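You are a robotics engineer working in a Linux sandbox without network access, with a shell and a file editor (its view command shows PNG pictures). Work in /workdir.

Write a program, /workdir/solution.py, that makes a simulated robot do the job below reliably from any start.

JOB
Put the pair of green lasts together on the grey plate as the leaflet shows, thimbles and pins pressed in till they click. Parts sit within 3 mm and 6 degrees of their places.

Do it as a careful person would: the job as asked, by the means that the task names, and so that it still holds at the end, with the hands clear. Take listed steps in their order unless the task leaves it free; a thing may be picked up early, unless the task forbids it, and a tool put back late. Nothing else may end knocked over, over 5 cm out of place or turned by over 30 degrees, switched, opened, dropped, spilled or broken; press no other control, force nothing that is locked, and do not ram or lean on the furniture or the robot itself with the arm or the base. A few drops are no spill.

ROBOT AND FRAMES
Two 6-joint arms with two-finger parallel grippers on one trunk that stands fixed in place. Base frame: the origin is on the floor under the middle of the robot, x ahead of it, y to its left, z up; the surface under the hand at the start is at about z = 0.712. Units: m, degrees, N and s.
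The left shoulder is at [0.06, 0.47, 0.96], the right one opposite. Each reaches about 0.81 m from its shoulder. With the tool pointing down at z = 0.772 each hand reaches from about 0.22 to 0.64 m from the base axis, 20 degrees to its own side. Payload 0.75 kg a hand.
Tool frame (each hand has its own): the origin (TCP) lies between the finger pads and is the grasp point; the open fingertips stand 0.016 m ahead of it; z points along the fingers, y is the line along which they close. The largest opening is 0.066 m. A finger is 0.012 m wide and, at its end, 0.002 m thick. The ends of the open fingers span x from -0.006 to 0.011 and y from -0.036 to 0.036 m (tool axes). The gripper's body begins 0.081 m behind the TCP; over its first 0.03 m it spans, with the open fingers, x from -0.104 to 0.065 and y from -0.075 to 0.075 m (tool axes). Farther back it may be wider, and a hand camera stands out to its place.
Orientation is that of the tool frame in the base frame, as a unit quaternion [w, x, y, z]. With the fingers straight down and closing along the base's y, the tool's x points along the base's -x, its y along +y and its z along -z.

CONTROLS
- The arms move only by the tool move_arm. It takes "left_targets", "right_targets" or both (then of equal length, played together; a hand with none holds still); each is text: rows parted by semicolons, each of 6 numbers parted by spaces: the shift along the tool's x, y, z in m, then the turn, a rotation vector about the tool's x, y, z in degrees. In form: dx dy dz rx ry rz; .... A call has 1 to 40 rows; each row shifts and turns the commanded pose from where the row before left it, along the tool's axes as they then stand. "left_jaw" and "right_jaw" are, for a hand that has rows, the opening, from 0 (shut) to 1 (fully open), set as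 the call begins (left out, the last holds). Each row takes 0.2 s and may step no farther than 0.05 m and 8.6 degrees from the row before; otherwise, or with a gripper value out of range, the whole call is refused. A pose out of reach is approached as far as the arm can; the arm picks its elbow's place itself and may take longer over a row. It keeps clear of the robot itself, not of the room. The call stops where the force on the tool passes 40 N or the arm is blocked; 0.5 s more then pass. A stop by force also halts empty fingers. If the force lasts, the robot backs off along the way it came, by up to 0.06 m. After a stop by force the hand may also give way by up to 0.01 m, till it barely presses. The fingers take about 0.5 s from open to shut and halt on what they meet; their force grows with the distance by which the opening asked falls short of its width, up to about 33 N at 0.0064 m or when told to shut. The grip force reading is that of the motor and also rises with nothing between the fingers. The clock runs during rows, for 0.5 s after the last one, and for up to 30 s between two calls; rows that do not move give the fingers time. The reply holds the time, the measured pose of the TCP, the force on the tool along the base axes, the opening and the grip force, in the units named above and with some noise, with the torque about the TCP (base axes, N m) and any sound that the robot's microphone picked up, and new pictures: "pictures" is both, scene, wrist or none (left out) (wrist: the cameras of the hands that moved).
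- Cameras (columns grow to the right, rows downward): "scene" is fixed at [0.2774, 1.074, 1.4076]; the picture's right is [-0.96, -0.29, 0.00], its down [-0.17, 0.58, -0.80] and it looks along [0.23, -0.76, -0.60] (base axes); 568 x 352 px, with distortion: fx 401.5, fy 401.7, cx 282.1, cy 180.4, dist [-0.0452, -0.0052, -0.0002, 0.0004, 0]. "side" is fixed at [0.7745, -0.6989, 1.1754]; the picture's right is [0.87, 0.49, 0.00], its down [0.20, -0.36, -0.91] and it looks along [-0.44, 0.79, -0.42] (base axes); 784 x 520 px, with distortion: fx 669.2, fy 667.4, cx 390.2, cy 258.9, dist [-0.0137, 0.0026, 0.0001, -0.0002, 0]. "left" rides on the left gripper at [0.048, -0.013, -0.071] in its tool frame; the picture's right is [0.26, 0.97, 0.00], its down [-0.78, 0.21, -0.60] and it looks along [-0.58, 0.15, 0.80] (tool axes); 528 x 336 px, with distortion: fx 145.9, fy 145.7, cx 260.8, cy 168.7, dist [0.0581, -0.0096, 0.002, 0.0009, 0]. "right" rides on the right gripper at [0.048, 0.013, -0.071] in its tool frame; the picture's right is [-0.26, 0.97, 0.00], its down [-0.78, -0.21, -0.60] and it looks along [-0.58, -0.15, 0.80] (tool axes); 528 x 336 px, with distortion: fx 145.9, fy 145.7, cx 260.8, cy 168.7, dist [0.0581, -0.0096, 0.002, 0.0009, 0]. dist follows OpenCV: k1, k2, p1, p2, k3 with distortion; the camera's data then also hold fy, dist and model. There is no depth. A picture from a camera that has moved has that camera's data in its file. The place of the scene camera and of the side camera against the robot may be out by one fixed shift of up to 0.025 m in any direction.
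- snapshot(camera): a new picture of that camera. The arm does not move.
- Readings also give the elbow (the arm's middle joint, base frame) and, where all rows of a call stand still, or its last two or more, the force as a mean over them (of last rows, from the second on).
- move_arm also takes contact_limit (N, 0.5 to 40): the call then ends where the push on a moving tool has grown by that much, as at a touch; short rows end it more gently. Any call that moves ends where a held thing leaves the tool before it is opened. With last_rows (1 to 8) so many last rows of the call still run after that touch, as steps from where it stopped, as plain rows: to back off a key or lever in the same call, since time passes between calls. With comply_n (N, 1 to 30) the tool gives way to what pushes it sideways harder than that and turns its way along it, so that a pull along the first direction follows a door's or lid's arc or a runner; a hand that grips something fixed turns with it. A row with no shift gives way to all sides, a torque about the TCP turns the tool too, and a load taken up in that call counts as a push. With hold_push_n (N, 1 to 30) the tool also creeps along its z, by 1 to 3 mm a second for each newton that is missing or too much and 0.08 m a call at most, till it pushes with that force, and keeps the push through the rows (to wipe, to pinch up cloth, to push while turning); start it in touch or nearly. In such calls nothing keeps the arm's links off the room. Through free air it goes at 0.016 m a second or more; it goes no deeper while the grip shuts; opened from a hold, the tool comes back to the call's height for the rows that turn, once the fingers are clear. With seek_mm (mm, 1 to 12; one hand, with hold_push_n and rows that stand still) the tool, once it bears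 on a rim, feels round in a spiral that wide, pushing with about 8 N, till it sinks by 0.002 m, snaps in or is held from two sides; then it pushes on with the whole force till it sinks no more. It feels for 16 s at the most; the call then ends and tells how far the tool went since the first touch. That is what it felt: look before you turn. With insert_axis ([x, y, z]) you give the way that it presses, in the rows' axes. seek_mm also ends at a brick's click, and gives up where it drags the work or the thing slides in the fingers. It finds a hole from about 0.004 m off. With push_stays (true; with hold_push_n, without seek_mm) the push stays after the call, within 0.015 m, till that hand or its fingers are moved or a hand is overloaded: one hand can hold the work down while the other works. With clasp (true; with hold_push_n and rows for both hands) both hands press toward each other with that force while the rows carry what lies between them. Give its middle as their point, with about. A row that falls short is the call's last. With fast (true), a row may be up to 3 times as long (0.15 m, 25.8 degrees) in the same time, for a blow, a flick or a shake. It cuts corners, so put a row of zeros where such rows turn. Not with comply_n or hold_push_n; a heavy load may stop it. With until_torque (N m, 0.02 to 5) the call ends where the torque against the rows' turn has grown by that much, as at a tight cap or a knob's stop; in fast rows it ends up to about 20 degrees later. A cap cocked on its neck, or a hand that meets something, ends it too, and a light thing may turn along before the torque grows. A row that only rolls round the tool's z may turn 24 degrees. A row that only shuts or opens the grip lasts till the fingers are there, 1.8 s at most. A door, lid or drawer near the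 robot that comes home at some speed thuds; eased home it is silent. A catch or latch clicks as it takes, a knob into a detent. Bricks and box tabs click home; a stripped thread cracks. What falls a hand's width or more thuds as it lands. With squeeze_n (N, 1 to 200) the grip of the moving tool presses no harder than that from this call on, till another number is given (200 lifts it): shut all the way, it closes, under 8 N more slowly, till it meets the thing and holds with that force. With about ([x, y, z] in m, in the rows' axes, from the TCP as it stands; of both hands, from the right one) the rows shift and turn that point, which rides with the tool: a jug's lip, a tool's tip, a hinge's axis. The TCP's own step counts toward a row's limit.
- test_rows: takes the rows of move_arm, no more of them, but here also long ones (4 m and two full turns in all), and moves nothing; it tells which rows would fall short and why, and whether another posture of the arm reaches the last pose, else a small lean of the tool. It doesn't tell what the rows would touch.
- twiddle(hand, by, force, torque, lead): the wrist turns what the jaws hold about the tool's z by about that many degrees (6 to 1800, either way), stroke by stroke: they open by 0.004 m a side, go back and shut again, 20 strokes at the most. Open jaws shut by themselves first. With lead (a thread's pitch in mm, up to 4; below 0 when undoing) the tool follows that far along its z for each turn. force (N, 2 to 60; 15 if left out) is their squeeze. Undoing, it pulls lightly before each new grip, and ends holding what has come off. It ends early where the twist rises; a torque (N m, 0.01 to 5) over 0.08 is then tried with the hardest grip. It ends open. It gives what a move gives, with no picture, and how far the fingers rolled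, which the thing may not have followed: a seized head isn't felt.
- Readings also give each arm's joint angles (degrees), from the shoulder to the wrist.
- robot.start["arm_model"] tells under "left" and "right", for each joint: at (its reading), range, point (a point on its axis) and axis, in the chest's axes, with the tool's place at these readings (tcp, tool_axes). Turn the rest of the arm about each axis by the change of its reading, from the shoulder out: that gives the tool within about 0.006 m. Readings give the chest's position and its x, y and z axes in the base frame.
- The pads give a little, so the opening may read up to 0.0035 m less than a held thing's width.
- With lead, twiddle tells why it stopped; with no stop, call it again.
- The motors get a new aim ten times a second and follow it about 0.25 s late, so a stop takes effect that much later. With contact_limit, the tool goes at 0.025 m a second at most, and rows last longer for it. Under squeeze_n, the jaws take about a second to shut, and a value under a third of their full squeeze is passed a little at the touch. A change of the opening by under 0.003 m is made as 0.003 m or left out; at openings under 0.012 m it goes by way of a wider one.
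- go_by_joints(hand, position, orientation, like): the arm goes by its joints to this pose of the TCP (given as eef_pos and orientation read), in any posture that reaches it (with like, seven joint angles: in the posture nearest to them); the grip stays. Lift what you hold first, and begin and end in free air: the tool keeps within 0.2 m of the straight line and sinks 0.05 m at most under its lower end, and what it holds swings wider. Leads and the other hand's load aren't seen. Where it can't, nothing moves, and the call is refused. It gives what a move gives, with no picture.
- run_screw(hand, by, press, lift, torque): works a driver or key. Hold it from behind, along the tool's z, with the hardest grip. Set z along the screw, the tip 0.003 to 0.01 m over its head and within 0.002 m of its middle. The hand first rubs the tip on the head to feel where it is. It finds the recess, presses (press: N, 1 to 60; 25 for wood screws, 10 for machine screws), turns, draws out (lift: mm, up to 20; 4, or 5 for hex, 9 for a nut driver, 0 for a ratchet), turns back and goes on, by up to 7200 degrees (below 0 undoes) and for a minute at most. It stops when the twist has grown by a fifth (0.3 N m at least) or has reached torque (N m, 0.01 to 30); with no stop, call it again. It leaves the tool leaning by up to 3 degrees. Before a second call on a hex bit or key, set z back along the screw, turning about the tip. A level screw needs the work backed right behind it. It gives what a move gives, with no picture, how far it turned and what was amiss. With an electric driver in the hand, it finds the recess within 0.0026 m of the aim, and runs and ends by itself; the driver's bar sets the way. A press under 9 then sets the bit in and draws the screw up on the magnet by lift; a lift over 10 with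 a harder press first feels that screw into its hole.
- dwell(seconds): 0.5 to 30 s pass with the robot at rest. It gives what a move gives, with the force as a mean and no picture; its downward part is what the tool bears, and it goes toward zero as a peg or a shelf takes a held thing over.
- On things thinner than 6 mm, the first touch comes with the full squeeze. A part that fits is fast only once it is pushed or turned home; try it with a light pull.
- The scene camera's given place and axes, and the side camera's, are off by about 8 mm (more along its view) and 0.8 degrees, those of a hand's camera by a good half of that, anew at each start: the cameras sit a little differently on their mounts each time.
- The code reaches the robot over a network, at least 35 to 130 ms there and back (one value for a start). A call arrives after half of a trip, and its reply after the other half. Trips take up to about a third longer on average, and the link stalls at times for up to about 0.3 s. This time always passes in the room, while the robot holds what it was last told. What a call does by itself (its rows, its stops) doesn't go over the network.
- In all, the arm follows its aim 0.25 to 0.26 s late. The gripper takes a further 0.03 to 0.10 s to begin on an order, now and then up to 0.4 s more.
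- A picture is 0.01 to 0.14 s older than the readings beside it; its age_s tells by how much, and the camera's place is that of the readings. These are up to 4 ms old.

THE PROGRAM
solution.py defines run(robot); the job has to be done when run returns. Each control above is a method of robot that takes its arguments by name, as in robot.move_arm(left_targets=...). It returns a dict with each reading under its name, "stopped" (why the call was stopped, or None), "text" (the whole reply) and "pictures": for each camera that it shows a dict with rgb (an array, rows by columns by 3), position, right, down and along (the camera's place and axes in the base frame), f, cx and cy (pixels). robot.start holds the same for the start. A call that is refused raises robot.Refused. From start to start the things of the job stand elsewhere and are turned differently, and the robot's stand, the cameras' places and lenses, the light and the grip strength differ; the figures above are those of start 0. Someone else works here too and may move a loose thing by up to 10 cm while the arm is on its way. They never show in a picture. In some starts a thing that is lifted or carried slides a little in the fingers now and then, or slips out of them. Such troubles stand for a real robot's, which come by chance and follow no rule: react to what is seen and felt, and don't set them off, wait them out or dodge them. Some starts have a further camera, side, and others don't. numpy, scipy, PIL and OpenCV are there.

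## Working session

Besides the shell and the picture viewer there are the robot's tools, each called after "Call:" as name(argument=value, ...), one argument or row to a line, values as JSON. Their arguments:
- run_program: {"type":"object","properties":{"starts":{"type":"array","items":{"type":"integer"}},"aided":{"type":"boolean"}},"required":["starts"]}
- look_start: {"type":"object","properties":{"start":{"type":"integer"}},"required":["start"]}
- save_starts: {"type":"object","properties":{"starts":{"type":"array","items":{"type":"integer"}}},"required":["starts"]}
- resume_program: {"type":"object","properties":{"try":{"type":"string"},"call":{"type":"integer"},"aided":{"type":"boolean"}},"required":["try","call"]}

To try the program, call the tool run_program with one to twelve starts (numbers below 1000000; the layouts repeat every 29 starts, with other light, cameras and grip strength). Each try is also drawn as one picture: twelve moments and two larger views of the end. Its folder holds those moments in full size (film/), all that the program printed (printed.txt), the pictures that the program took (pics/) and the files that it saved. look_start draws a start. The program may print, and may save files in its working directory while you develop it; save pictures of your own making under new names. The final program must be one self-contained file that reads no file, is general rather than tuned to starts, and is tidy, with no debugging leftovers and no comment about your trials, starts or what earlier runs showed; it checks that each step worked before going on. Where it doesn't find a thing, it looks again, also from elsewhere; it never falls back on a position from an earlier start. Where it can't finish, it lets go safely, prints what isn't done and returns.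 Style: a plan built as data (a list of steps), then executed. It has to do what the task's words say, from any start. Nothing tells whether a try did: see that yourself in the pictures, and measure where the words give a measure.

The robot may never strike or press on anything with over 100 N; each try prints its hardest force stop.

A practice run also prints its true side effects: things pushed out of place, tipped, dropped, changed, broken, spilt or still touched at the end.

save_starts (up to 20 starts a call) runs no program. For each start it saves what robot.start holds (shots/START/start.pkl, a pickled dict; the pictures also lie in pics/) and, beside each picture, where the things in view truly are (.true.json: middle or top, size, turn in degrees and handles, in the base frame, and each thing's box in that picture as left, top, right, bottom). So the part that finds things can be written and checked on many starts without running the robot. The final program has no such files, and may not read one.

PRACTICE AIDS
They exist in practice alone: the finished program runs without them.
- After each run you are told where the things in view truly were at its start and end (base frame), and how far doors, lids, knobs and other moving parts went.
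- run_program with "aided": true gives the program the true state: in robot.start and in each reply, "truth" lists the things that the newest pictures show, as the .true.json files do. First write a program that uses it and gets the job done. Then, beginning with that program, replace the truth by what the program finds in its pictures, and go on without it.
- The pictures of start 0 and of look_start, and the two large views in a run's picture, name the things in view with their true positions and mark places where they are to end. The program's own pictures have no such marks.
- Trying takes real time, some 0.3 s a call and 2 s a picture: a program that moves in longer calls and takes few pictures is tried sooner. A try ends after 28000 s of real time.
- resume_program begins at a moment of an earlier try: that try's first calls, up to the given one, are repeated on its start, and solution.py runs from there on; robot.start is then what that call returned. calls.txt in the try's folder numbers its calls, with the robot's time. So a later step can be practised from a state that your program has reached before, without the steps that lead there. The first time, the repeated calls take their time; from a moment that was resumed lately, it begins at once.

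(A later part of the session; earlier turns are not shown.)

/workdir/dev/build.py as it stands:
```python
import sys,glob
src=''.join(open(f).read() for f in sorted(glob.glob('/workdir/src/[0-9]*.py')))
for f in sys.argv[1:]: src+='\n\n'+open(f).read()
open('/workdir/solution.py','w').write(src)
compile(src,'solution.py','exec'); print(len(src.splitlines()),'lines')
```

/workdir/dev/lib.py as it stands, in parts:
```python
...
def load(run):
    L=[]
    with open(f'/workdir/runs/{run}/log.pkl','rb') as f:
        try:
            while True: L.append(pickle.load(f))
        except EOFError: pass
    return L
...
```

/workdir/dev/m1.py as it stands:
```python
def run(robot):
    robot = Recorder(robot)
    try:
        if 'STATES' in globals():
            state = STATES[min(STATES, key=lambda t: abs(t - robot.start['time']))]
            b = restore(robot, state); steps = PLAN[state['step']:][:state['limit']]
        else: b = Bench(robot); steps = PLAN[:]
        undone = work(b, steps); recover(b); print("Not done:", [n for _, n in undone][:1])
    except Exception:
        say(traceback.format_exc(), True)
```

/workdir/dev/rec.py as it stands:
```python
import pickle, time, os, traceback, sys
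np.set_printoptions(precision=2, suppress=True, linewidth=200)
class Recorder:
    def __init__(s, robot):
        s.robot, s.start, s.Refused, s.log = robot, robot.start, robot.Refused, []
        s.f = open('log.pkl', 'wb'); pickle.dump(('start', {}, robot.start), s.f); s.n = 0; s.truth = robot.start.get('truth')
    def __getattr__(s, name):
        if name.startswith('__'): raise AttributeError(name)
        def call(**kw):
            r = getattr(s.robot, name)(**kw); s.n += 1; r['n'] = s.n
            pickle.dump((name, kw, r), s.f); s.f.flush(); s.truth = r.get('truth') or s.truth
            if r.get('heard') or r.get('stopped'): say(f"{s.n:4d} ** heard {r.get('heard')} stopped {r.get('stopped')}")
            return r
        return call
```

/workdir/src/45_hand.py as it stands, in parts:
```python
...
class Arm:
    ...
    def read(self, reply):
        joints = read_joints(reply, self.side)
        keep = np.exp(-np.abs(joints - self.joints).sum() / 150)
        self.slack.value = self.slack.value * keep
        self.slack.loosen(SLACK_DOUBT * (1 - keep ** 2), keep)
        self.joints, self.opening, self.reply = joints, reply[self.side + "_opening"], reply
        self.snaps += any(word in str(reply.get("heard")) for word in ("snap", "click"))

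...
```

View /workdir/tmp/g.png

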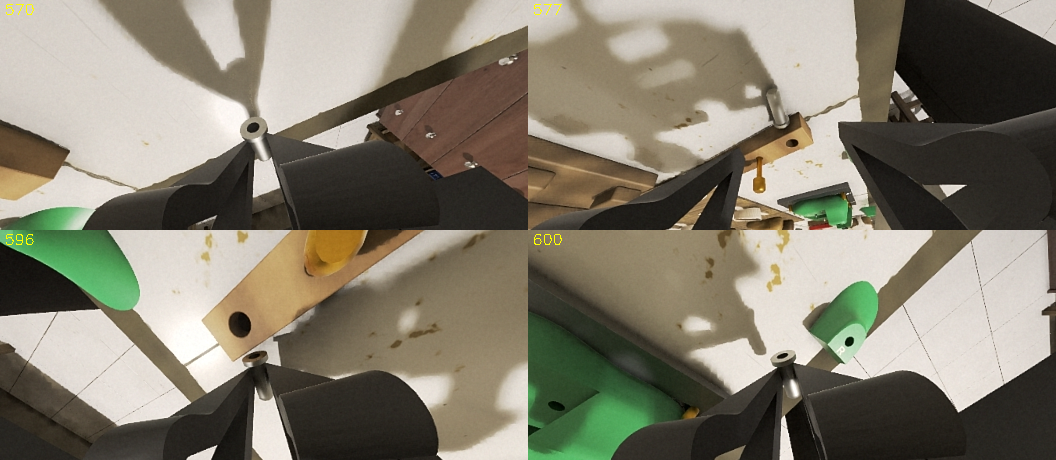

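```bash
cd /workdir; python3 dev/build.py dev/rec.py dev/note.py dev/m1.py
```

```text
2265 lines
```

Call:
run_program(
  starts=[200,201,202,203,204,205,206,207,208,209,210,211],
  aided=true,
)

```text
start 200: the program ran to its end; ended at 1994 s after 1168 calls; force stops 0; side effects: none; picture: runs/043_start200/film.png
truly, at the start (base frame, m): heel plate middle [0.603, 0.13, 0.718], turned 95.0 degrees; left last body middle [0.48, 0.066, 0.744], turned 5.0 degrees; left instep block middle [0.509, 0.153, 0.727], turned 15.0 degrees; heel plate middle [0.372, -0.157, 0.718], turned 46.0 degrees; right last body middle [0.48, -0.267, 0.744], turned -14.0 degrees; right instep block middle [0.568, -0.506, 0.727], turned -176.0 degrees; pair tie middle [0.529, 0.223, 0.734], turned -9.0 degrees; steel thimble middle [0.603, -0.251, 0.719], turned -131.0 degrees; brass pin middle [0.468, -0.361, 0.745], turned -98.0 degrees; steel thimble middle [0.497, -0.449, 0.719], turned -87.0 degrees; brass pin middle [0.511, -0.367, 0.745], turned -98.0 degrees; heel strap middle [0.406, 0.304, 0.765], turned to 0.0 degrees (shut 0.0, open 150.0); right shoe last middle [0.457, 0.303, 0.748], turned -2.0 degrees; tie rest middle [0.529, 0.223, 0.723], turned -9.0 degrees; right lasted sandal middle [0.457, 0.301, 0.747], turned -2.0 degrees; heel strap middle [0.406, 0.385, 0.765], turned to 0.0 degrees (shut 0.0, open 150.0)
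truly, at the end (base frame, m): heel plate middle [0.453, -0.038, 0.728], turned 1.0 degrees; left last body middle [0.503, -0.038, 0.756], turned 1.0 degrees; left instep block middle [0.512, -0.037, 0.771], turned 1.0 degrees; heel plate middle [0.453, -0.124, 0.728], turned 1.0 degrees; right last body middle [0.503, -0.122, 0.756], turned 1.0 degrees; right instep block middle [0.512, -0.123, 0.771], turned 0.0 degrees; pair tie middle [0.463, -0.081, 0.788], turned -90.0 degrees; steel thimble middle [0.463, -0.038, 0.774], turned -162.0 degrees; brass pin middle [0.494, -0.037, 0.772], turned 30.0 degrees; steel thimble middle [0.462, -0.124, 0.774], turned 150.0 degrees; brass pin middle [0.493, -0.123, 0.772], turned -146.0 degrees; heel strap middle [0.406, 0.385, 0.765], turned to 0.0 degrees (shut 0.0, open 150.0); heel strap middle [0.406, 0.304, 0.765], turned to 0.0 degrees (shut 0.0, open 150.0); heel strap middle [0.399, 0.49, 0.765], turned to 0.0 degrees (shut 0.0, open 150.0); left shoe last middle [0.457, 0.384, 0.748], turned 0.0 degrees; right shoe last middle [0.457, 0.303, 0.748], turned -2.0 degrees
truly, parts that move: heel strap turns from 0 (shut) to 150 (open) degrees: 0 at the start, 0 to 0 on the way, 0 at the end; heel strap turns from 0 (shut) to 150 (open) degrees: 0 at the start, 0 to 0 on the way, 0 at the end; heel strap turns from 0 (shut) to 150 (open) degrees: 0 at the start, 0 to 0 on the way, 0 at the end; heel strap turns from 0 (shut) to 150 (open) degrees: 0 at the start, 0 to 0 on the way, 0 at the end
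Not done: []

start 201: the program ran to its end; ended at 1571 s after 872 calls; force stops 0; side effects: none; picture: runs/043_start201/film.png
truly, at the start (base frame, m): heel plate middle [0.427, 0.187, 0.718], turned -92.0 degrees; left last body middle [0.395, 0.113, 0.743], turned 4.0 degrees; left instep block middle [0.523, 0.175, 0.727], turned 37.0 degrees; heel plate middle [0.415, -0.411, 0.718], turned 166.0 degrees; right last body middle [0.435, -0.166, 0.744], turned 0.0 degrees; right instep block middle [0.464, -0.255, 0.727], turned -151.0 degrees; pair tie middle [0.515, 0.275, 0.734], turned -9.0 degrees; steel thimble middle [0.535, -0.188, 0.719], turned -174.0 degrees; brass pin middle [0.432, -0.325, 0.745], turned -90.0 degrees; steel thimble middle [0.33, -0.146, 0.719], turned 154.0 degrees; brass pin middle [0.476, -0.325, 0.745], turned -90.0 degrees; heel strap middle [0.356, 0.354, 0.765], turned to 0.0 degrees (shut 0.0, open 150.0); pairing plate middle [0.454, -0.03, 0.727], turned -90.0 degrees; pin rack middle [0.454, -0.325, 0.723], turned -90.0 degrees; right shoe last middle [0.407, 0.353, 0.748], turned -2.0 degrees; tie rest middle [0.515, 0.275, 0.723], turned -9.0 degrees
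truly, at the end (base frame, m): heel plate middle [0.403, 0.012, 0.728], turned 0.0 degrees; left last body middle [0.453, 0.012, 0.756], turned 0.0 degrees; left instep block middle [0.462, 0.013, 0.771], turned 0.0 degrees; heel plate middle [0.405, -0.073, 0.728], turned 0.0 degrees; right last body middle [0.455, -0.072, 0.756], turned 0.0 degrees; right instep block middle [0.464, -0.074, 0.771], turned 0.0 degrees; pair tie middle [0.413, -0.03, 0.788], turned 91.0 degrees; steel thimble middle [0.415, -0.073, 0.774], turned -103.0 degrees; brass pin middle [0.446, -0.073, 0.772], turned 165.0 degrees; steel thimble middle [0.412, 0.013, 0.774], turned -134.0 degrees; brass pin middle [0.443, 0.013, 0.772], turned 47.0 degrees; heel strap middle [0.356, 0.354, 0.765], turned to 0.0 degrees (shut 0.0, open 150.0); heel strap middle [0.356, 0.435, 0.765], turned to 0.0 degrees (shut 0.0, open 150.0); right shoe last middle [0.407, 0.353, 0.748], turned -2.0 degrees; left shoe last middle [0.407, 0.434, 0.748], turned 0.0 degrees; heel strap middle [0.349, 0.54, 0.765], turned to 0.0 degrees (shut 0.0, open 150.0)
truly, parts that move: heel strap turns from 0 (shut) to 150 (open) degrees: 0 at the start, 0 to 0 on the way, 0 at the end; heel strap turns from 0 (shut) to 150 (open) degrees: 0 at the start, 0 to 0 on the way, 0 at the end; heel strap turns from 0 (shut) to 150 (open) degrees: 0 at the start, 0 to 0 on the way, 0 at the end; heel strap turns from 0 (shut) to 150 (open) degrees: 0 at the start, 0 to 0 on the way, 0 at the end
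Not done: []

start 202: the program ran to its end; ended at 1935 s after 965 calls; force stops 0; side effects: none; picture: runs/043_start202/film.png
truly, at the start (base frame, m): heel plate middle [0.598, 0.285, 0.718], turned -134.0 degrees; left last body middle [0.543, 0.179, 0.743], turned 180.0 degrees; left instep block middle [0.373, 0.252, 0.727], turned 80.0 degrees; heel plate middle [0.6, -0.349, 0.718], turned 44.0 degrees; right last body middle [0.523, -0.127, 0.743], turned -3.0 degrees; right instep block middle [0.437, -0.204, 0.727], turned 173.0 degrees; pair tie middle [0.503, 0.3, 0.734], turned 30.0 degrees; steel thimble middle [0.458, -0.36, 0.719], turned -113.0 degrees; brass pin middle [0.468, -0.281, 0.745], turned -86.0 degrees; steel thimble middle [0.537, -0.35, 0.719], turned -174.0 degrees; brass pin middle [0.512, -0.278, 0.745], turned -86.0 degrees; pin rack middle [0.49, -0.28, 0.723], turned -86.0 degrees; pairing plate middle [0.504, 0.02, 0.727], turned -90.0 degrees; heel strap middle [0.406, 0.404, 0.765], turned to 0.0 degrees (shut 0.0, open 150.0); tie rest middle [0.503, 0.3, 0.723], turned 30.0 degrees; right shoe last middle [0.457, 0.403, 0.748], turned -2.0 degrees
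truly, at the end (base frame, m): heel plate middle [0.453, 0.063, 0.728], turned 0.0 degrees; left last body middle [0.503, 0.062, 0.756], turned 0.0 degrees; left instep block middle [0.513, 0.063, 0.771], turned 0.0 degrees; heel plate middle [0.454, -0.023, 0.728], turned -1.0 degrees; right last body middle [0.505, -0.022, 0.756], turned -1.0 degrees; right instep block middle [0.514, -0.024, 0.771], turned -1.0 degrees; pair tie middle [0.464, 0.02, 0.788], turned 91.0 degrees; steel thimble middle [0.464, -0.023, 0.774], turned -141.0 degrees; brass pin middle [0.495, -0.023, 0.773], turned -176.0 degrees; steel thimble middle [0.463, 0.063, 0.774], turned -133.0 degrees; brass pin middle [0.494, 0.063, 0.772], turned -107.0 degrees; heel strap middle [0.406, 0.404, 0.765], turned to 0.0 degrees (shut 0.0, open 150.0); heel strap middle [0.406, 0.485, 0.765], turned to 0.0 degrees (shut 0.0, open 150.0); right shoe last middle [0.457, 0.403, 0.748], turned -2.0 degrees; left shoe last middle [0.457, 0.484, 0.748], turned 0.0 degrees; right lasted sandal middle [0.457, 0.401, 0.747], turned -2.0 degrees
truly, parts that move: heel strap turns from 0 (shut) to 150 (open) degrees: 0 at the start, 0 to 0 on the way, 0 at the end; heel strap turns from 0 (shut) to 150 (open) degrees: 0 at the start, 0 to 0 on the way, 0 at the end; heel strap turns from 0 (shut) to 150 (open) degrees: 0 at the start, 0 to 0 on the way, 0 at the end
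To fit the right block: the right arm was stopped: stopped in row 1 (right hand): the held thing left the tool; the commanded pose is now the measured one
Not done: []

start 203: the program ran to its end; ended at 1524 s after 850 calls; force stops 0; side effects: none; picture: runs/043_start203/film.png
truly, at the start (base frame, m): heel plate middle [0.535, 0.26, 0.718], turned 24.0 degrees; left last body middle [0.449, 0.161, 0.744], turned 1.0 degrees; left instep block middle [0.445, 0.239, 0.727], turned 3.0 degrees; heel plate middle [0.333, -0.005, 0.718], turned -8.0 degrees; right last body middle [0.422, -0.118, 0.744], turned 1.0 degrees; right instep block middle [0.457, -0.199, 0.727], turned 1.0 degrees; pair tie middle [0.4, 0.308, 0.734], turned -2.0 degrees; steel thimble middle [0.533, -0.179, 0.719], turned 14.0 degrees; brass pin middle [0.437, -0.306, 0.745], turned -101.0 degrees; steel thimble middle [0.324, -0.207, 0.719], turned 143.0 degrees; brass pin middle [0.48, -0.314, 0.745], turned -101.0 degrees; pairing plate middle [0.454, 0.02, 0.727], turned -90.0 degrees; pin rack middle [0.459, -0.31, 0.723], turned -101.0 degrees; sandal upper middle [0.69, -0.07, 0.723], its own corners [[0.638, -0.157, 0.719], [0.765, -0.119, 0.719], [0.765, -0.021, 0.719], [0.623, 0.017, 0.719]], 100% lying open; tie rest middle [0.4, 0.308, 0.723], turned -2.0 degrees; right insole middle [0.68, -0.23, 0.72], turned 0.0 degrees
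truly, at the end (base frame, m): heel plate middle [0.404, 0.062, 0.728], turned -1.0 degrees; left last body middle [0.454, 0.062, 0.756], turned 1.0 degrees; left instep block middle [0.463, 0.062, 0.771], turned 0.0 degrees; heel plate middle [0.403, -0.024, 0.728], turned -1.0 degrees; right last body middle [0.453, -0.024, 0.755], turned -1.0 degrees; right instep block middle [0.462, -0.026, 0.771], turned -1.0 degrees; pair tie middle [0.414, 0.019, 0.788], turned 90.0 degrees; steel thimble middle [0.414, 0.062, 0.774], turned -122.0 degrees; brass pin middle [0.445, 0.062, 0.772], turned -176.0 degrees; steel thimble middle [0.413, -0.024, 0.774], turned -109.0 degrees; brass pin middle [0.443, -0.025, 0.772], turned 29.0 degrees; heel strap middle [0.356, 0.404, 0.765], turned to 0.0 degrees (shut 0.0, open 150.0); heel strap middle [0.356, 0.485, 0.765], turned to 0.0 degrees (shut 0.0, open 150.0); right shoe last middle [0.407, 0.403, 0.748], turned -2.0 degrees; tie rest middle [0.4, 0.308, 0.723], turned -2.0 degrees; right lasted sandal middle [0.407, 0.401, 0.747], turned -2.0 degrees
truly, parts that move: heel strap turns from 0 (shut) to 150 (open) degrees: 0 at the start, 0 to 0 on the way, 0 at the end; heel strap turns from 0 (shut) to 150 (open) degrees: 0 at the start, 0 to 0 on the way, 0 at the end; heel strap turns from 0 (shut) to 150 (open) degrees: 0 at the start, 0 to 0 on the way, 0 at the end
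Not done: []

start 204: the program ran to its end; ended at 1724 s after 955 calls; force stops 0; side effects: none; picture: runs/043_start204/film.png
truly, at the start (base frame, m): heel plate middle [0.416, 0.197, 0.718], turned 13.0 degrees; left last body middle [0.306, 0.177, 0.744], turned 3.0 degrees; left instep block middle [0.304, 0.252, 0.727], turned 0.0 degrees; heel plate middle [0.242, -0.218, 0.718], turned -160.0 degrees; right last body middle [0.375, -0.129, 0.744], turned 6.0 degrees; right instep block middle [0.324, -0.213, 0.727], turned 1.0 degrees; pair tie middle [0.373, 0.32, 0.734], turned -7.0 degrees; steel thimble middle [0.267, -0.339, 0.719], turned 91.0 degrees; brass pin middle [0.332, -0.275, 0.745], turned -90.0 degrees; steel thimble middle [0.243, -0.124, 0.719], turned -148.0 degrees; brass pin middle [0.376, -0.275, 0.745], turned -90.0 degrees; pairing plate middle [0.354, 0.02, 0.727], turned -90.0 degrees; pin rack middle [0.354, -0.275, 0.723], turned -90.0 degrees; tie rest middle [0.373, 0.32, 0.723], turned -7.0 degrees; right shoe last middle [0.585, 0.181, 0.749], turned 3.0 degrees; left shoe last middle [0.59, 0.089, 0.749], turned -3.0 degrees
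truly, at the end (base frame, m): heel plate middle [0.304, 0.062, 0.728], turned 0.0 degrees; left last body middle [0.355, 0.062, 0.756], turned 1.0 degrees; left instep block middle [0.365, 0.063, 0.771], turned 1.0 degrees; heel plate middle [0.303, -0.024, 0.728], turned 1.0 degrees; right last body middle [0.354, -0.024, 0.755], turned 0.0 degrees; right instep block middle [0.363, -0.024, 0.771], turned -1.0 degrees; pair tie middle [0.314, 0.018, 0.788], turned -91.0 degrees; steel thimble middle [0.313, -0.024, 0.774], turned -68.0 degrees; brass pin middle [0.344, -0.024, 0.772], turned 53.0 degrees; steel thimble middle [0.314, 0.062, 0.774], turned -168.0 degrees; brass pin middle [0.345, 0.062, 0.772], turned 73.0 degrees; heel strap middle [0.256, 0.404, 0.765], turned to 0.0 degrees (shut 0.0, open 150.0); right shoe last middle [0.307, 0.403, 0.748], turned -2.0 degrees; heel strap middle [0.256, 0.485, 0.765], turned to 0.0 degrees (shut 0.0, open 150.0); right lasted sandal middle [0.307, 0.401, 0.747], turned -2.0 degrees; left shoe last middle [0.307, 0.484, 0.748], turned 0.0 degrees
truly, parts that move: heel strap turns from 0 (shut) to 150 (open) degrees: 0 at the start, 0 to 0 on the way, 0 at the end; heel strap turns from 0 (shut) to 150 (open) degrees: 0 at the start, 0 to 0 on the way, 0 at the end; heel strap turns from 0 (shut) to 150 (open) degrees: 0 at the start, 0 to 0 on the way, 0 at the end
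To fit the left body: the left body is not where it was
Not done: []

start 205: the program ran to its end; ended at 1976 s after 1000 calls; force stops 0; side effects: none; picture: runs/043_start205/film.png
truly, at the start (base frame, m): heel plate middle [0.432, 0.351, 0.718], turned -136.0 degrees; left last body middle [0.442, 0.272, 0.744], turned -6.0 degrees; left instep block middle [0.347, 0.372, 0.727], turned 10.0 degrees; heel plate middle [0.384, -0.284, 0.718], turned 112.0 degrees; right last body middle [0.486, -0.061, 0.743], turned 95.0 degrees; right instep block middle [0.395, -0.085, 0.727], turned 14.0 degrees; pair tie middle [0.466, 0.409, 0.734], turned 5.0 degrees; steel thimble middle [0.485, -0.238, 0.719], turned -80.0 degrees; brass pin middle [0.451, -0.18, 0.745], turned -85.0 degrees; steel thimble middle [0.373, -0.01, 0.719], turned 120.0 degrees; brass pin middle [0.495, -0.176, 0.745], turned -85.0 degrees; pairing plate middle [0.454, 0.12, 0.727], turned -90.0 degrees; pin rack middle [0.473, -0.178, 0.723], turned -85.0 degrees; tie rest middle [0.466, 0.409, 0.723], turned 5.0 degrees; heel strap middle [0.356, 0.504, 0.765], turned to 0.0 degrees (shut 0.0, open 150.0); right shoe last middle [0.407, 0.503, 0.748], turned -2.0 degrees
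truly, at the end (base frame, m): heel plate middle [0.404, 0.163, 0.728], turned 0.0 degrees; left last body middle [0.454, 0.161, 0.756], turned -1.0 degrees; left instep block middle [0.463, 0.162, 0.771], turned -1.0 degrees; heel plate middle [0.403, 0.078, 0.728], turned 0.0 degrees; right last body middle [0.454, 0.079, 0.755], turned 2.0 degrees; right instep block middle [0.463, 0.078, 0.771], turned 2.0 degrees; pair tie middle [0.414, 0.119, 0.788], turned -90.0 degrees; steel thimble middle [0.413, 0.077, 0.774], turned -169.0 degrees; brass pin middle [0.444, 0.078, 0.772], turned 8.0 degrees; steel thimble middle [0.413, 0.163, 0.774], turned -166.0 degrees; brass pin middle [0.444, 0.162, 0.772], turned -133.0 degrees; heel strap middle [0.356, 0.504, 0.765], turned to 0.0 degrees (shut 0.0, open 150.0); right shoe last middle [0.407, 0.503, 0.748], turned -2.0 degrees; heel strap middle [0.356, 0.585, 0.765], turned to 0.0 degrees (shut 0.0, open 150.0); tie rest middle [0.466, 0.411, 0.723], turned 5.0 degrees; right lasted sandal middle [0.407, 0.501, 0.747], turned -2.0 degrees
truly, parts that move: heel strap turns from 0 (shut) to 150 (open) degrees: 0 at the start, 0 to 0 on the way, 0 at the end; heel strap turns from 0 (shut) to 150 (open) degrees: 0 at the start, 0 to 0 on the way, 0 at the end; heel strap turns from 0 (shut) to 150 (open) degrees: 0 at the start, 0 to 0 on the way, 0 at the end; heel strap turns from 0 (shut) to 150 (open) degrees: 0 at the start, 0 to 0 on the way, 0 at the end
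Not done: []

start 206: the program ran to its end; ended at 1669 s after 894 calls; force stops 0; side effects: none; picture: runs/043_start206/film.png
truly, at the start (base frame, m): heel plate middle [0.532, 0.303, 0.718], turned 38.0 degrees; left last body middle [0.432, 0.222, 0.744], turned -8.0 degrees; left instep block middle [0.367, 0.307, 0.727], turned -5.0 degrees; heel plate middle [0.483, -0.144, 0.718], turned 170.0 degrees; right last body middle [0.46, -0.068, 0.744], turned 1.0 degrees; right instep block middle [0.383, -0.161, 0.727], turned 1.0 degrees; pair tie middle [0.449, 0.364, 0.734], turned -1.0 degrees; steel thimble middle [0.42, -0.358, 0.719], turned 112.0 degrees; brass pin middle [0.457, -0.267, 0.745], turned -90.0 degrees; steel thimble middle [0.338, -0.235, 0.719], turned -152.0 degrees; brass pin middle [0.501, -0.267, 0.745], turned -90.0 degrees; tie rest middle [0.449, 0.364, 0.723], turned -1.0 degrees; heel strap middle [0.356, 0.454, 0.765], turned to 0.0 degrees (shut 0.0, open 150.0); right shoe last middle [0.407, 0.453, 0.748], turned -2.0 degrees; right lasted sandal middle [0.407, 0.451, 0.747], turned -2.0 degrees; heel strap middle [0.356, 0.535, 0.765], turned to 0.0 degrees (shut 0.0, open 150.0)
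truly, at the end (base frame, m): heel plate middle [0.403, 0.113, 0.728], turned 1.0 degrees; left last body middle [0.453, 0.112, 0.756], turned 1.0 degrees; left instep block middle [0.462, 0.113, 0.771], turned 1.0 degrees; right last body middle [0.453, 0.029, 0.755], turned 3.0 degrees; right instep block middle [0.462, 0.028, 0.771], turned 3.0 degrees; pair tie middle [0.412, 0.069, 0.788], turned -89.0 degrees; steel thimble middle [0.413, 0.027, 0.774], turned -138.0 degrees; brass pin middle [0.443, 0.113, 0.772], turned 26.0 degrees; steel thimble middle [0.412, 0.113, 0.774], turned -76.0 degrees; brass pin middle [0.444, 0.028, 0.772], turned 3.0 degrees; heel strap middle [0.356, 0.454, 0.765], turned to 0.0 degrees (shut 0.0, open 150.0); right shoe last middle [0.407, 0.453, 0.748], turned -2.0 degrees; heel strap middle [0.356, 0.535, 0.765], turned to 0.0 degrees (shut 0.0, open 150.0); right lasted sandal middle [0.407, 0.451, 0.747], turned -2.0 degrees; tie rest middle [0.448, 0.364, 0.723], turned -1.0 degrees; left shoe last middle [0.407, 0.534, 0.748], turned 0.0 degrees
truly, parts that move: heel strap turns from 0 (shut) to 150 (open) degrees: 0 at the start, 0 to 0 on the way, 0 at the end; heel strap turns from 0 (shut) to 150 (open) degrees: 0 at the start, 0 to 0 on the way, 0 at the end; heel strap turns from 0 (shut) to 150 (open) degrees: 0 at the start, 0 to 0 on the way, 0 at the end
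Not done: []

start 207: the program ran to its end; ended at 1774 s after 962 calls; force stops 0; side effects: none; picture: runs/043_start207/film.png
truly, at the start (base frame, m): heel plate middle [0.37, 0.257, 0.718], turned -9.0 degrees; left last body middle [0.301, 0.176, 0.744], turned 4.0 degrees; left instep block middle [0.295, 0.276, 0.727], turned 18.0 degrees; heel plate middle [0.265, -0.109, 0.718], turned 165.0 degrees; right last body middle [0.389, -0.143, 0.743], turned -1.0 degrees; right instep block middle [0.424, -0.38, 0.727], turned -14.0 degrees; pair tie middle [0.415, 0.331, 0.734], turned 0.0 degrees; steel thimble middle [0.251, -0.21, 0.719], turned 169.0 degrees; brass pin middle [0.332, -0.275, 0.745], turned -90.0 degrees; steel thimble middle [0.35, -0.219, 0.719], turned 159.0 degrees; brass pin middle [0.376, -0.275, 0.745], turned -90.0 degrees; pin rack middle [0.354, -0.275, 0.723], turned -90.0 degrees; pairing plate middle [0.354, 0.02, 0.727], turned -90.0 degrees; sandal upper middle [0.59, -0.07, 0.723], its own corners [[0.538, -0.157, 0.719], [0.665, -0.119, 0.719], [0.665, -0.021, 0.719], [0.523, 0.017, 0.719]], 100% lying open; right insole middle [0.58, -0.23, 0.72], turned 0.0 degrees; left shoe last middle [0.59, 0.089, 0.749], turned -3.0 degrees
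truly, at the end (base frame, m): heel plate middle [0.303, 0.063, 0.728], turned 0.0 degrees; left last body middle [0.353, 0.061, 0.755], turned -1.0 degrees; left instep block middle [0.362, 0.062, 0.771], turned -1.0 degrees; heel plate middle [0.303, -0.023, 0.728], turned 0.0 degrees; right last body middle [0.354, -0.024, 0.755], turned -1.0 degrees; right instep block middle [0.362, -0.025, 0.771], turned -1.0 degrees; pair tie middle [0.313, 0.019, 0.788], turned -90.0 degrees; steel thimble middle [0.313, 0.062, 0.774], turned -53.0 degrees; brass pin middle [0.344, 0.061, 0.772], turned 67.0 degrees; steel thimble middle [0.313, -0.024, 0.774], turned -65.0 degrees; brass pin middle [0.344, -0.024, 0.772], turned 72.0 degrees; heel strap middle [0.256, 0.404, 0.765], turned to 0.0 degrees (shut 0.0, open 150.0); right shoe last middle [0.307, 0.403, 0.748], turned -2.0 degrees; heel strap middle [0.256, 0.485, 0.765], turned to 0.0 degrees (shut 0.0, open 150.0); right lasted sandal middle [0.307, 0.401, 0.747], turned -2.0 degrees; left shoe last middle [0.307, 0.484, 0.748], turned 0.0 degrees
truly, parts that move: heel strap turns from 0 (shut) to 150 (open) degrees: 0 at the start, 0 to 0 on the way, 0 at the end; heel strap turns from 0 (shut) to 150 (open) degrees: 0 at the start, 0 to 0 on the way, 0 at the end; heel strap turns from 0 (shut) to 150 (open) degrees: 0 at the start, 0 to 0 on the way, 0 at the end
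To fit the left heel plate: the fingers have missed the left heel plate
To fit the left body: the left arm was stopped: stopped in row 17 (left hand): the held thing left the tool; the commanded pose is now the measured one
To fit the left body: the left arm was stopped: stopped in row 4 (left hand): the held thing left the tool; the commanded pose is now the measured one
Not done: []

start 208: the program ran to its end; ended at 1738 s after 914 calls; force stops 0; side effects: none; picture: runs/043_start208/film.png
truly, at the start (base frame, m): heel plate middle [0.291, 0.067, 0.718], turned 39.0 degrees; left last body middle [0.421, 0.077, 0.744], turned 4.0 degrees; left instep block middle [0.443, 0.159, 0.727], turned 4.0 degrees; heel plate middle [0.461, -0.327, 0.718], turned -94.0 degrees; right last body middle [0.404, -0.231, 0.744], turned 0.0 degrees; right instep block middle [0.288, -0.303, 0.727], turned -91.0 degrees; pair tie middle [0.377, 0.226, 0.734], turned 6.0 degrees; steel thimble middle [0.395, -0.524, 0.719], turned -152.0 degrees; brass pin middle [0.389, -0.41, 0.745], turned -85.0 degrees; steel thimble middle [0.383, -0.313, 0.719], turned 172.0 degrees; brass pin middle [0.433, -0.406, 0.745], turned -85.0 degrees; pin rack middle [0.411, -0.408, 0.723], turned -85.0 degrees; tie rest middle [0.377, 0.226, 0.723], turned 6.0 degrees; heel strap middle [0.306, 0.304, 0.765], turned to 0.0 degrees (shut 0.0, open 150.0); pairing plate middle [0.404, -0.08, 0.727], turned -90.0 degrees; right shoe last middle [0.357, 0.303, 0.748], turned -2.0 degrees
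truly, at the end (base frame, m): heel plate middle [0.353, -0.037, 0.728], turned 0.0 degrees; left last body middle [0.403, -0.038, 0.756], turned 1.0 degrees; left instep block middle [0.413, -0.037, 0.771], turned 1.0 degrees; heel plate middle [0.353, -0.123, 0.728], turned 0.0 degrees; right last body middle [0.403, -0.121, 0.756], turned 2.0 degrees; right instep block middle [0.413, -0.121, 0.771], turned 2.0 degrees; pair tie middle [0.364, -0.081, 0.788], turned 90.0 degrees; steel thimble middle [0.363, -0.123, 0.774], turned -78.0 degrees; brass pin middle [0.394, -0.122, 0.772], turned 82.0 degrees; steel thimble middle [0.363, -0.038, 0.774], turned -160.0 degrees; brass pin middle [0.394, -0.037, 0.772], turned 81.0 degrees; heel strap middle [0.306, 0.385, 0.765], turned to 0.0 degrees (shut 0.0, open 150.0); heel strap middle [0.306, 0.304, 0.765], turned to 0.0 degrees (shut 0.0, open 150.0); heel strap middle [0.299, 0.491, 0.765], turned to 0.0 degrees (shut 0.0, open 150.0); left shoe last middle [0.357, 0.384, 0.748], turned 0.0 degrees; right shoe last middle [0.357, 0.303, 0.748], turned -2.0 degrees
truly, parts that move: heel strap turns from 0 (shut) to 150 (open) degrees: 0 at the start, 0 to 0 on the way, 0 at the end; heel strap turns from 0 (shut) to 150 (open) degrees: 0 at the start, 0 to 0 on the way, 0 at the end; heel strap turns from 0 (shut) to 150 (open) degrees: 0 at the start, 0 to 0 on the way, 0 at the end; heel strap turns from 0 (shut) to 150 (open) degrees: 0 at the start, 0 to 0 on the way, 0 at the end; heel strap turns from 0 (shut) to 150 (open) degrees: 0 at the start, 0 to 0 on the way, 0 at the end
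Not done: []

start 209: the program ran to its end; ended at 1668 s after 887 calls; force stops 0; side effects: none; picture: runs/043_start209/film.png
truly, at the start (base frame, m): heel plate middle [0.46, 0.195, 0.718], turned -2.0 degrees; left last body middle [0.431, 0.125, 0.744], turned -2.0 degrees; left instep block middle [0.31, 0.182, 0.727], turned -77.0 degrees; heel plate middle [0.439, -0.409, 0.718], turned 120.0 degrees; right last body middle [0.367, -0.178, 0.744], turned 6.0 degrees; right instep block middle [0.365, -0.256, 0.727], turned 2.0 degrees; pair tie middle [0.366, 0.262, 0.734], turned 11.0 degrees; steel thimble middle [0.287, -0.4, 0.719], turned -95.0 degrees; brass pin middle [0.379, -0.329, 0.745], turned -89.0 degrees; steel thimble middle [0.316, -0.436, 0.719], turned 98.0 degrees; brass pin middle [0.423, -0.328, 0.745], turned -89.0 degrees; pairing plate middle [0.404, -0.03, 0.727], turned -90.0 degrees; tie rest middle [0.366, 0.262, 0.723], turned 11.0 degrees; right shoe last middle [0.635, 0.131, 0.749], turned 3.0 degrees; left shoe last middle [0.64, 0.039, 0.749], turned -3.0 degrees; heel strap middle [0.306, 0.354, 0.765], turned to 0.0 degrees (shut 0.0, open 150.0)
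truly, at the end (base frame, m): heel plate middle [0.353, 0.012, 0.728], turned 0.0 degrees; left last body middle [0.403, 0.012, 0.756], turned 0.0 degrees; left instep block middle [0.412, 0.013, 0.771], turned -1.0 degrees; heel plate middle [0.353, -0.074, 0.728], turned -1.0 degrees; right last body middle [0.403, -0.074, 0.755], turned -1.0 degrees; right instep block middle [0.412, -0.075, 0.771], turned -1.0 degrees; pair tie middle [0.363, -0.031, 0.788], turned 90.0 degrees; steel thimble middle [0.363, 0.012, 0.774], turned -164.0 degrees; brass pin middle [0.393, -0.074, 0.772], turned 76.0 degrees; steel thimble middle [0.362, -0.074, 0.774], turned 170.0 degrees; brass pin middle [0.394, 0.012, 0.772], turned -179.0 degrees; heel strap middle [0.306, 0.354, 0.765], turned to 0.0 degrees (shut 0.0, open 150.0); heel strap middle [0.306, 0.435, 0.765], turned to 0.0 degrees (shut 0.0, open 150.0); right shoe last middle [0.357, 0.353, 0.748], turned -2.0 degrees; left shoe last middle [0.357, 0.434, 0.748], turned 0.0 degrees; right lasted sandal middle [0.357, 0.351, 0.747], turned -2.0 degrees
truly, parts that move: heel strap turns from 0 (shut) to 150 (open) degrees: 0 at the start, 0 to 0 on the way, 0 at the end; heel strap turns from 0 (shut) to 150 (open) degrees: 0 at the start, 0 to 0 on the way, 0 at the end; heel strap turns from 0 (shut) to 150 (open) degrees: 0 at the start, 0 to 0 on the way, 0 at the end
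Not done: []

start 210: the program ran to its end; ended at 2113 s after 1125 calls; force stops 0; side effects: none; picture: runs/043_start210/film.png
truly, at the start (base frame, m): heel plate middle [0.519, 0.287, 0.718], turned -144.0 degrees; left last body middle [0.444, 0.164, 0.744], turned -3.0 degrees; left instep block middle [0.419, 0.246, 0.727], turned 15.0 degrees; heel plate middle [0.54, -0.213, 0.718], turned -47.0 degrees; right last body middle [0.464, -0.124, 0.743], turned -174.0 degrees; right instep block middle [0.507, -0.316, 0.727], turned -80.0 degrees; pair tie middle [0.421, 0.312, 0.734], turned -6.0 degrees; steel thimble middle [0.343, -0.169, 0.719], turned 157.0 degrees; brass pin middle [0.389, -0.241, 0.745], turned -88.0 degrees; steel thimble middle [0.443, -0.337, 0.719], turned 127.0 degrees; brass pin middle [0.433, -0.24, 0.745], turned -88.0 degrees; pin rack middle [0.411, -0.24, 0.723], turned -88.0 degrees; pairing plate middle [0.454, 0.02, 0.727], turned -90.0 degrees; heel strap middle [0.356, 0.404, 0.765], turned to 0.0 degrees (shut 0.0, open 150.0); tie rest middle [0.421, 0.312, 0.723], turned -6.0 degrees; right shoe last middle [0.407, 0.403, 0.748], turned -2.0 degrees
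truly, at the end (base frame, m): heel plate middle [0.404, 0.062, 0.728], turned 0.0 degrees; left last body middle [0.453, 0.061, 0.756], turned 0.0 degrees; left instep block middle [0.463, 0.062, 0.771], turned 0.0 degrees; heel plate middle [0.403, -0.023, 0.728], turned -1.0 degrees; right last body middle [0.453, -0.024, 0.756], turned -1.0 degrees; right instep block middle [0.462, -0.024, 0.771], turned -1.0 degrees; pair tie middle [0.413, 0.019, 0.788], turned -90.0 degrees; steel thimble middle [0.413, 0.062, 0.774], turned -75.0 degrees; brass pin middle [0.443, -0.024, 0.772], turned 55.0 degrees; steel thimble middle [0.413, -0.024, 0.774], turned -159.0 degrees; brass pin middle [0.444, 0.062, 0.772], turned -157.0 degrees; heel strap middle [0.356, 0.404, 0.765], turned to 0.0 degrees (shut 0.0, open 150.0); heel strap middle [0.356, 0.485, 0.765], turned to 0.0 degrees (shut 0.0, open 150.0); right shoe last middle [0.407, 0.403, 0.748], turned -2.0 degrees; left shoe last middle [0.407, 0.484, 0.748], turned 0.0 degrees; right lasted sandal middle [0.407, 0.401, 0.747], turned -2.0 degrees
truly, parts that move: heel strap turns from 0 (shut) to 150 (open) degrees: 0 at the start, 0 to 0 on the way, 0 at the end; heel strap turns from 0 (shut) to 150 (open) degrees: 0 at the start, 0 to 0 on the way, 0 at the end; heel strap turns from 0 (shut) to 150 (open) degrees: 0 at the start, 0 to 0 on the way, 0 at the end
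To fit the right body: the right arm was stopped: stopped in row 6 (right hand): the held thing left the tool; the commanded pose is now the measured one
Not done: []

start 211: the program ran to its end; ended at 1620 s after 875 calls; force stops 0; side effects: none; picture: runs/043_start211/film.png
truly, at the start (base frame, m): heel plate middle [0.389, 0.295, 0.718], turned 147.0 degrees; left last body middle [0.41, 0.216, 0.744], turned -2.0 degrees; left instep block middle [0.291, 0.231, 0.727], turned 99.0 degrees; heel plate middle [0.314, -0.336, 0.718], turned 55.0 degrees; right last body middle [0.38, -0.106, 0.743], turned 9.0 degrees; right instep block middle [0.453, -0.29, 0.727], turned -149.0 degrees; pair tie middle [0.403, 0.364, 0.734], turned 2.0 degrees; steel thimble middle [0.337, -0.269, 0.719], turned -113.0 degrees; brass pin middle [0.412, -0.212, 0.745], turned -88.0 degrees; steel thimble middle [0.27, -0.175, 0.719], turned 85.0 degrees; brass pin middle [0.456, -0.21, 0.745], turned -88.0 degrees; pairing plate middle [0.404, 0.07, 0.727], turned -90.0 degrees; tie rest middle [0.403, 0.364, 0.723], turned 2.0 degrees; pin rack middle [0.434, -0.211, 0.723], turned -88.0 degrees; heel strap middle [0.306, 0.454, 0.765], turned to 0.0 degrees (shut 0.0, open 150.0); right shoe last middle [0.357, 0.453, 0.748], turned -2.0 degrees
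truly, at the end (base frame, m): heel plate middle [0.354, 0.112, 0.728], turned 1.0 degrees; left last body middle [0.404, 0.111, 0.755], turned 0.0 degrees; left instep block middle [0.413, 0.112, 0.771], turned -1.0 degrees; heel plate middle [0.354, 0.026, 0.728], turned 0.0 degrees; right last body middle [0.404, 0.027, 0.756], turned 1.0 degrees; right instep block middle [0.413, 0.026, 0.771], turned 1.0 degrees; pair tie middle [0.364, 0.068, 0.788], turned -89.0 degrees; steel thimble middle [0.364, 0.026, 0.774], turned -64.0 degrees; brass pin middle [0.395, 0.026, 0.772], turned 51.0 degrees; steel thimble middle [0.363, 0.112, 0.774], turned -80.0 degrees; brass pin middle [0.394, 0.112, 0.773], turned -137.0 degrees; heel strap middle [0.306, 0.454, 0.765], turned to 0.0 degrees (shut 0.0, open 150.0); right shoe last middle [0.357, 0.453, 0.748], turned -2.0 degrees; heel strap middle [0.306, 0.535, 0.765], turned to 0.0 degrees (shut 0.0, open 150.0); right lasted sandal middle [0.357, 0.451, 0.747], turned -2.0 degrees; tie rest middle [0.404, 0.364, 0.723], turned 2.0 degrees
truly, parts that move: heel strap turns from 0 (shut) to 150 (open) degrees: 0 at the start, 0 to 0 on the way, 0 at the end; heel strap turns from 0 (shut) to 150 (open) degrees: 0 at the start, 0 to 0 on the way, 0 at the end; heel strap turns from 0 (shut) to 150 (open) degrees: 0 at the start, 0 to 0 on the way, 0 at the end
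Not done: []
```

```bash
cd /workdir; cp -r src tmp/src_043; python3 - <<'E'
exec(open('/workdir/dev/lib.py').read())
last=None
for nm,kw,r in load('043_start206')[1:]:
    for t in r.get('truth') or []:
        if 'heel plate' in t['name'] and 'centre' in t and t['centre'][1]<0.06: last=(r['n'],t['centre'],t['yaw'],t['tilt'])
print(last)
E
grep -h "eased" runs/043_*/notes.txt | awk '{print $0}' | sed -E 's/.*F \[(.*)\]  T.*/\1/' | awk '{printf "%s ",$3}'; echo; grep -B4 -A3 "missed" runs/043_start207/notes.txt | cut -c1-170; for d in runs/043_*; do echo -n "${d: -3}: "; grep inspect $d/notes.txt | sed -E 's/ *inspect (.)\w* ?(\w*).* mark (\S+).*/\1\2 \3/' | awk '$2<0.62{printf "%s %s, ",$1,$2}'; echo "n=$(grep -c inspect $d/notes.txt) relays $(grep -c relay $d/notes.txt)"; done
```

```text
(894, [0.403, 0.026, 0.728], 2.0, 0)
1 0 0 3 0 7 -1 0 3 0 9 -1 7 0 1 7 6 5 6 -1 8 2 6 3 1 5 2 
saved 1 82
     inspect left heel plate mark 0.74 at [366. 258. 712.]
  88 == left heel plate cost 0.5 seat l op 65.9 F [ 1 -1  4]  T [370 257 718] y-9 t0 est [365.7 258.2 718.5] y-9 t0
 101 at grasp       l op 38.9 F [-1  1  2] d 0.1 0.1 1.7 | 0.3 0.2 0.0  T [370 257 718] y-9 t0 est [366.2 258.2 718.4] y-8 t0
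!!!! the fingers have missed the left heel plate
     inspect left heel plate mark 0.67 at [376. 262. 712.]
 110 == left heel plate cost 0.4 seat l op 65.5 F [ 1 -1  3]  T [380 261 718] y-58 t0 est [376.1 262.5 718.5] y-58 t0
 120 at grasp       l op 39.6 F [-5  4  2] d 0.4 -0.5 0.1 | -0.1 -0.5 -0.3  T [380 261 718] y-58 t0 est [376.3 262.4 718.5] y-59 t0
200: n=21 relays 4
201: n=15 relays 0
202: rthimble 0.51, rthimble 0.51, rthimble 0.51, rthimble 0.49, rpin 0.61, n=22 relays 0
203: n=15 relays 0
204: lheel 0.61, lheel 0.59, n=22 relays 2
205: rthimble 0.53, rthimble 0.50, rthimble 0.52, rthimble 0.45, rthimble 0.53, rthimble 0.51, n=23 relays 2
206: rthimble 0.60, n=20 relays 1
207: n=23 relays 2
208: n=15 relays 0
209: n=22 relays 2
210: n=23 relays 2
211: n=16 relays 1
```

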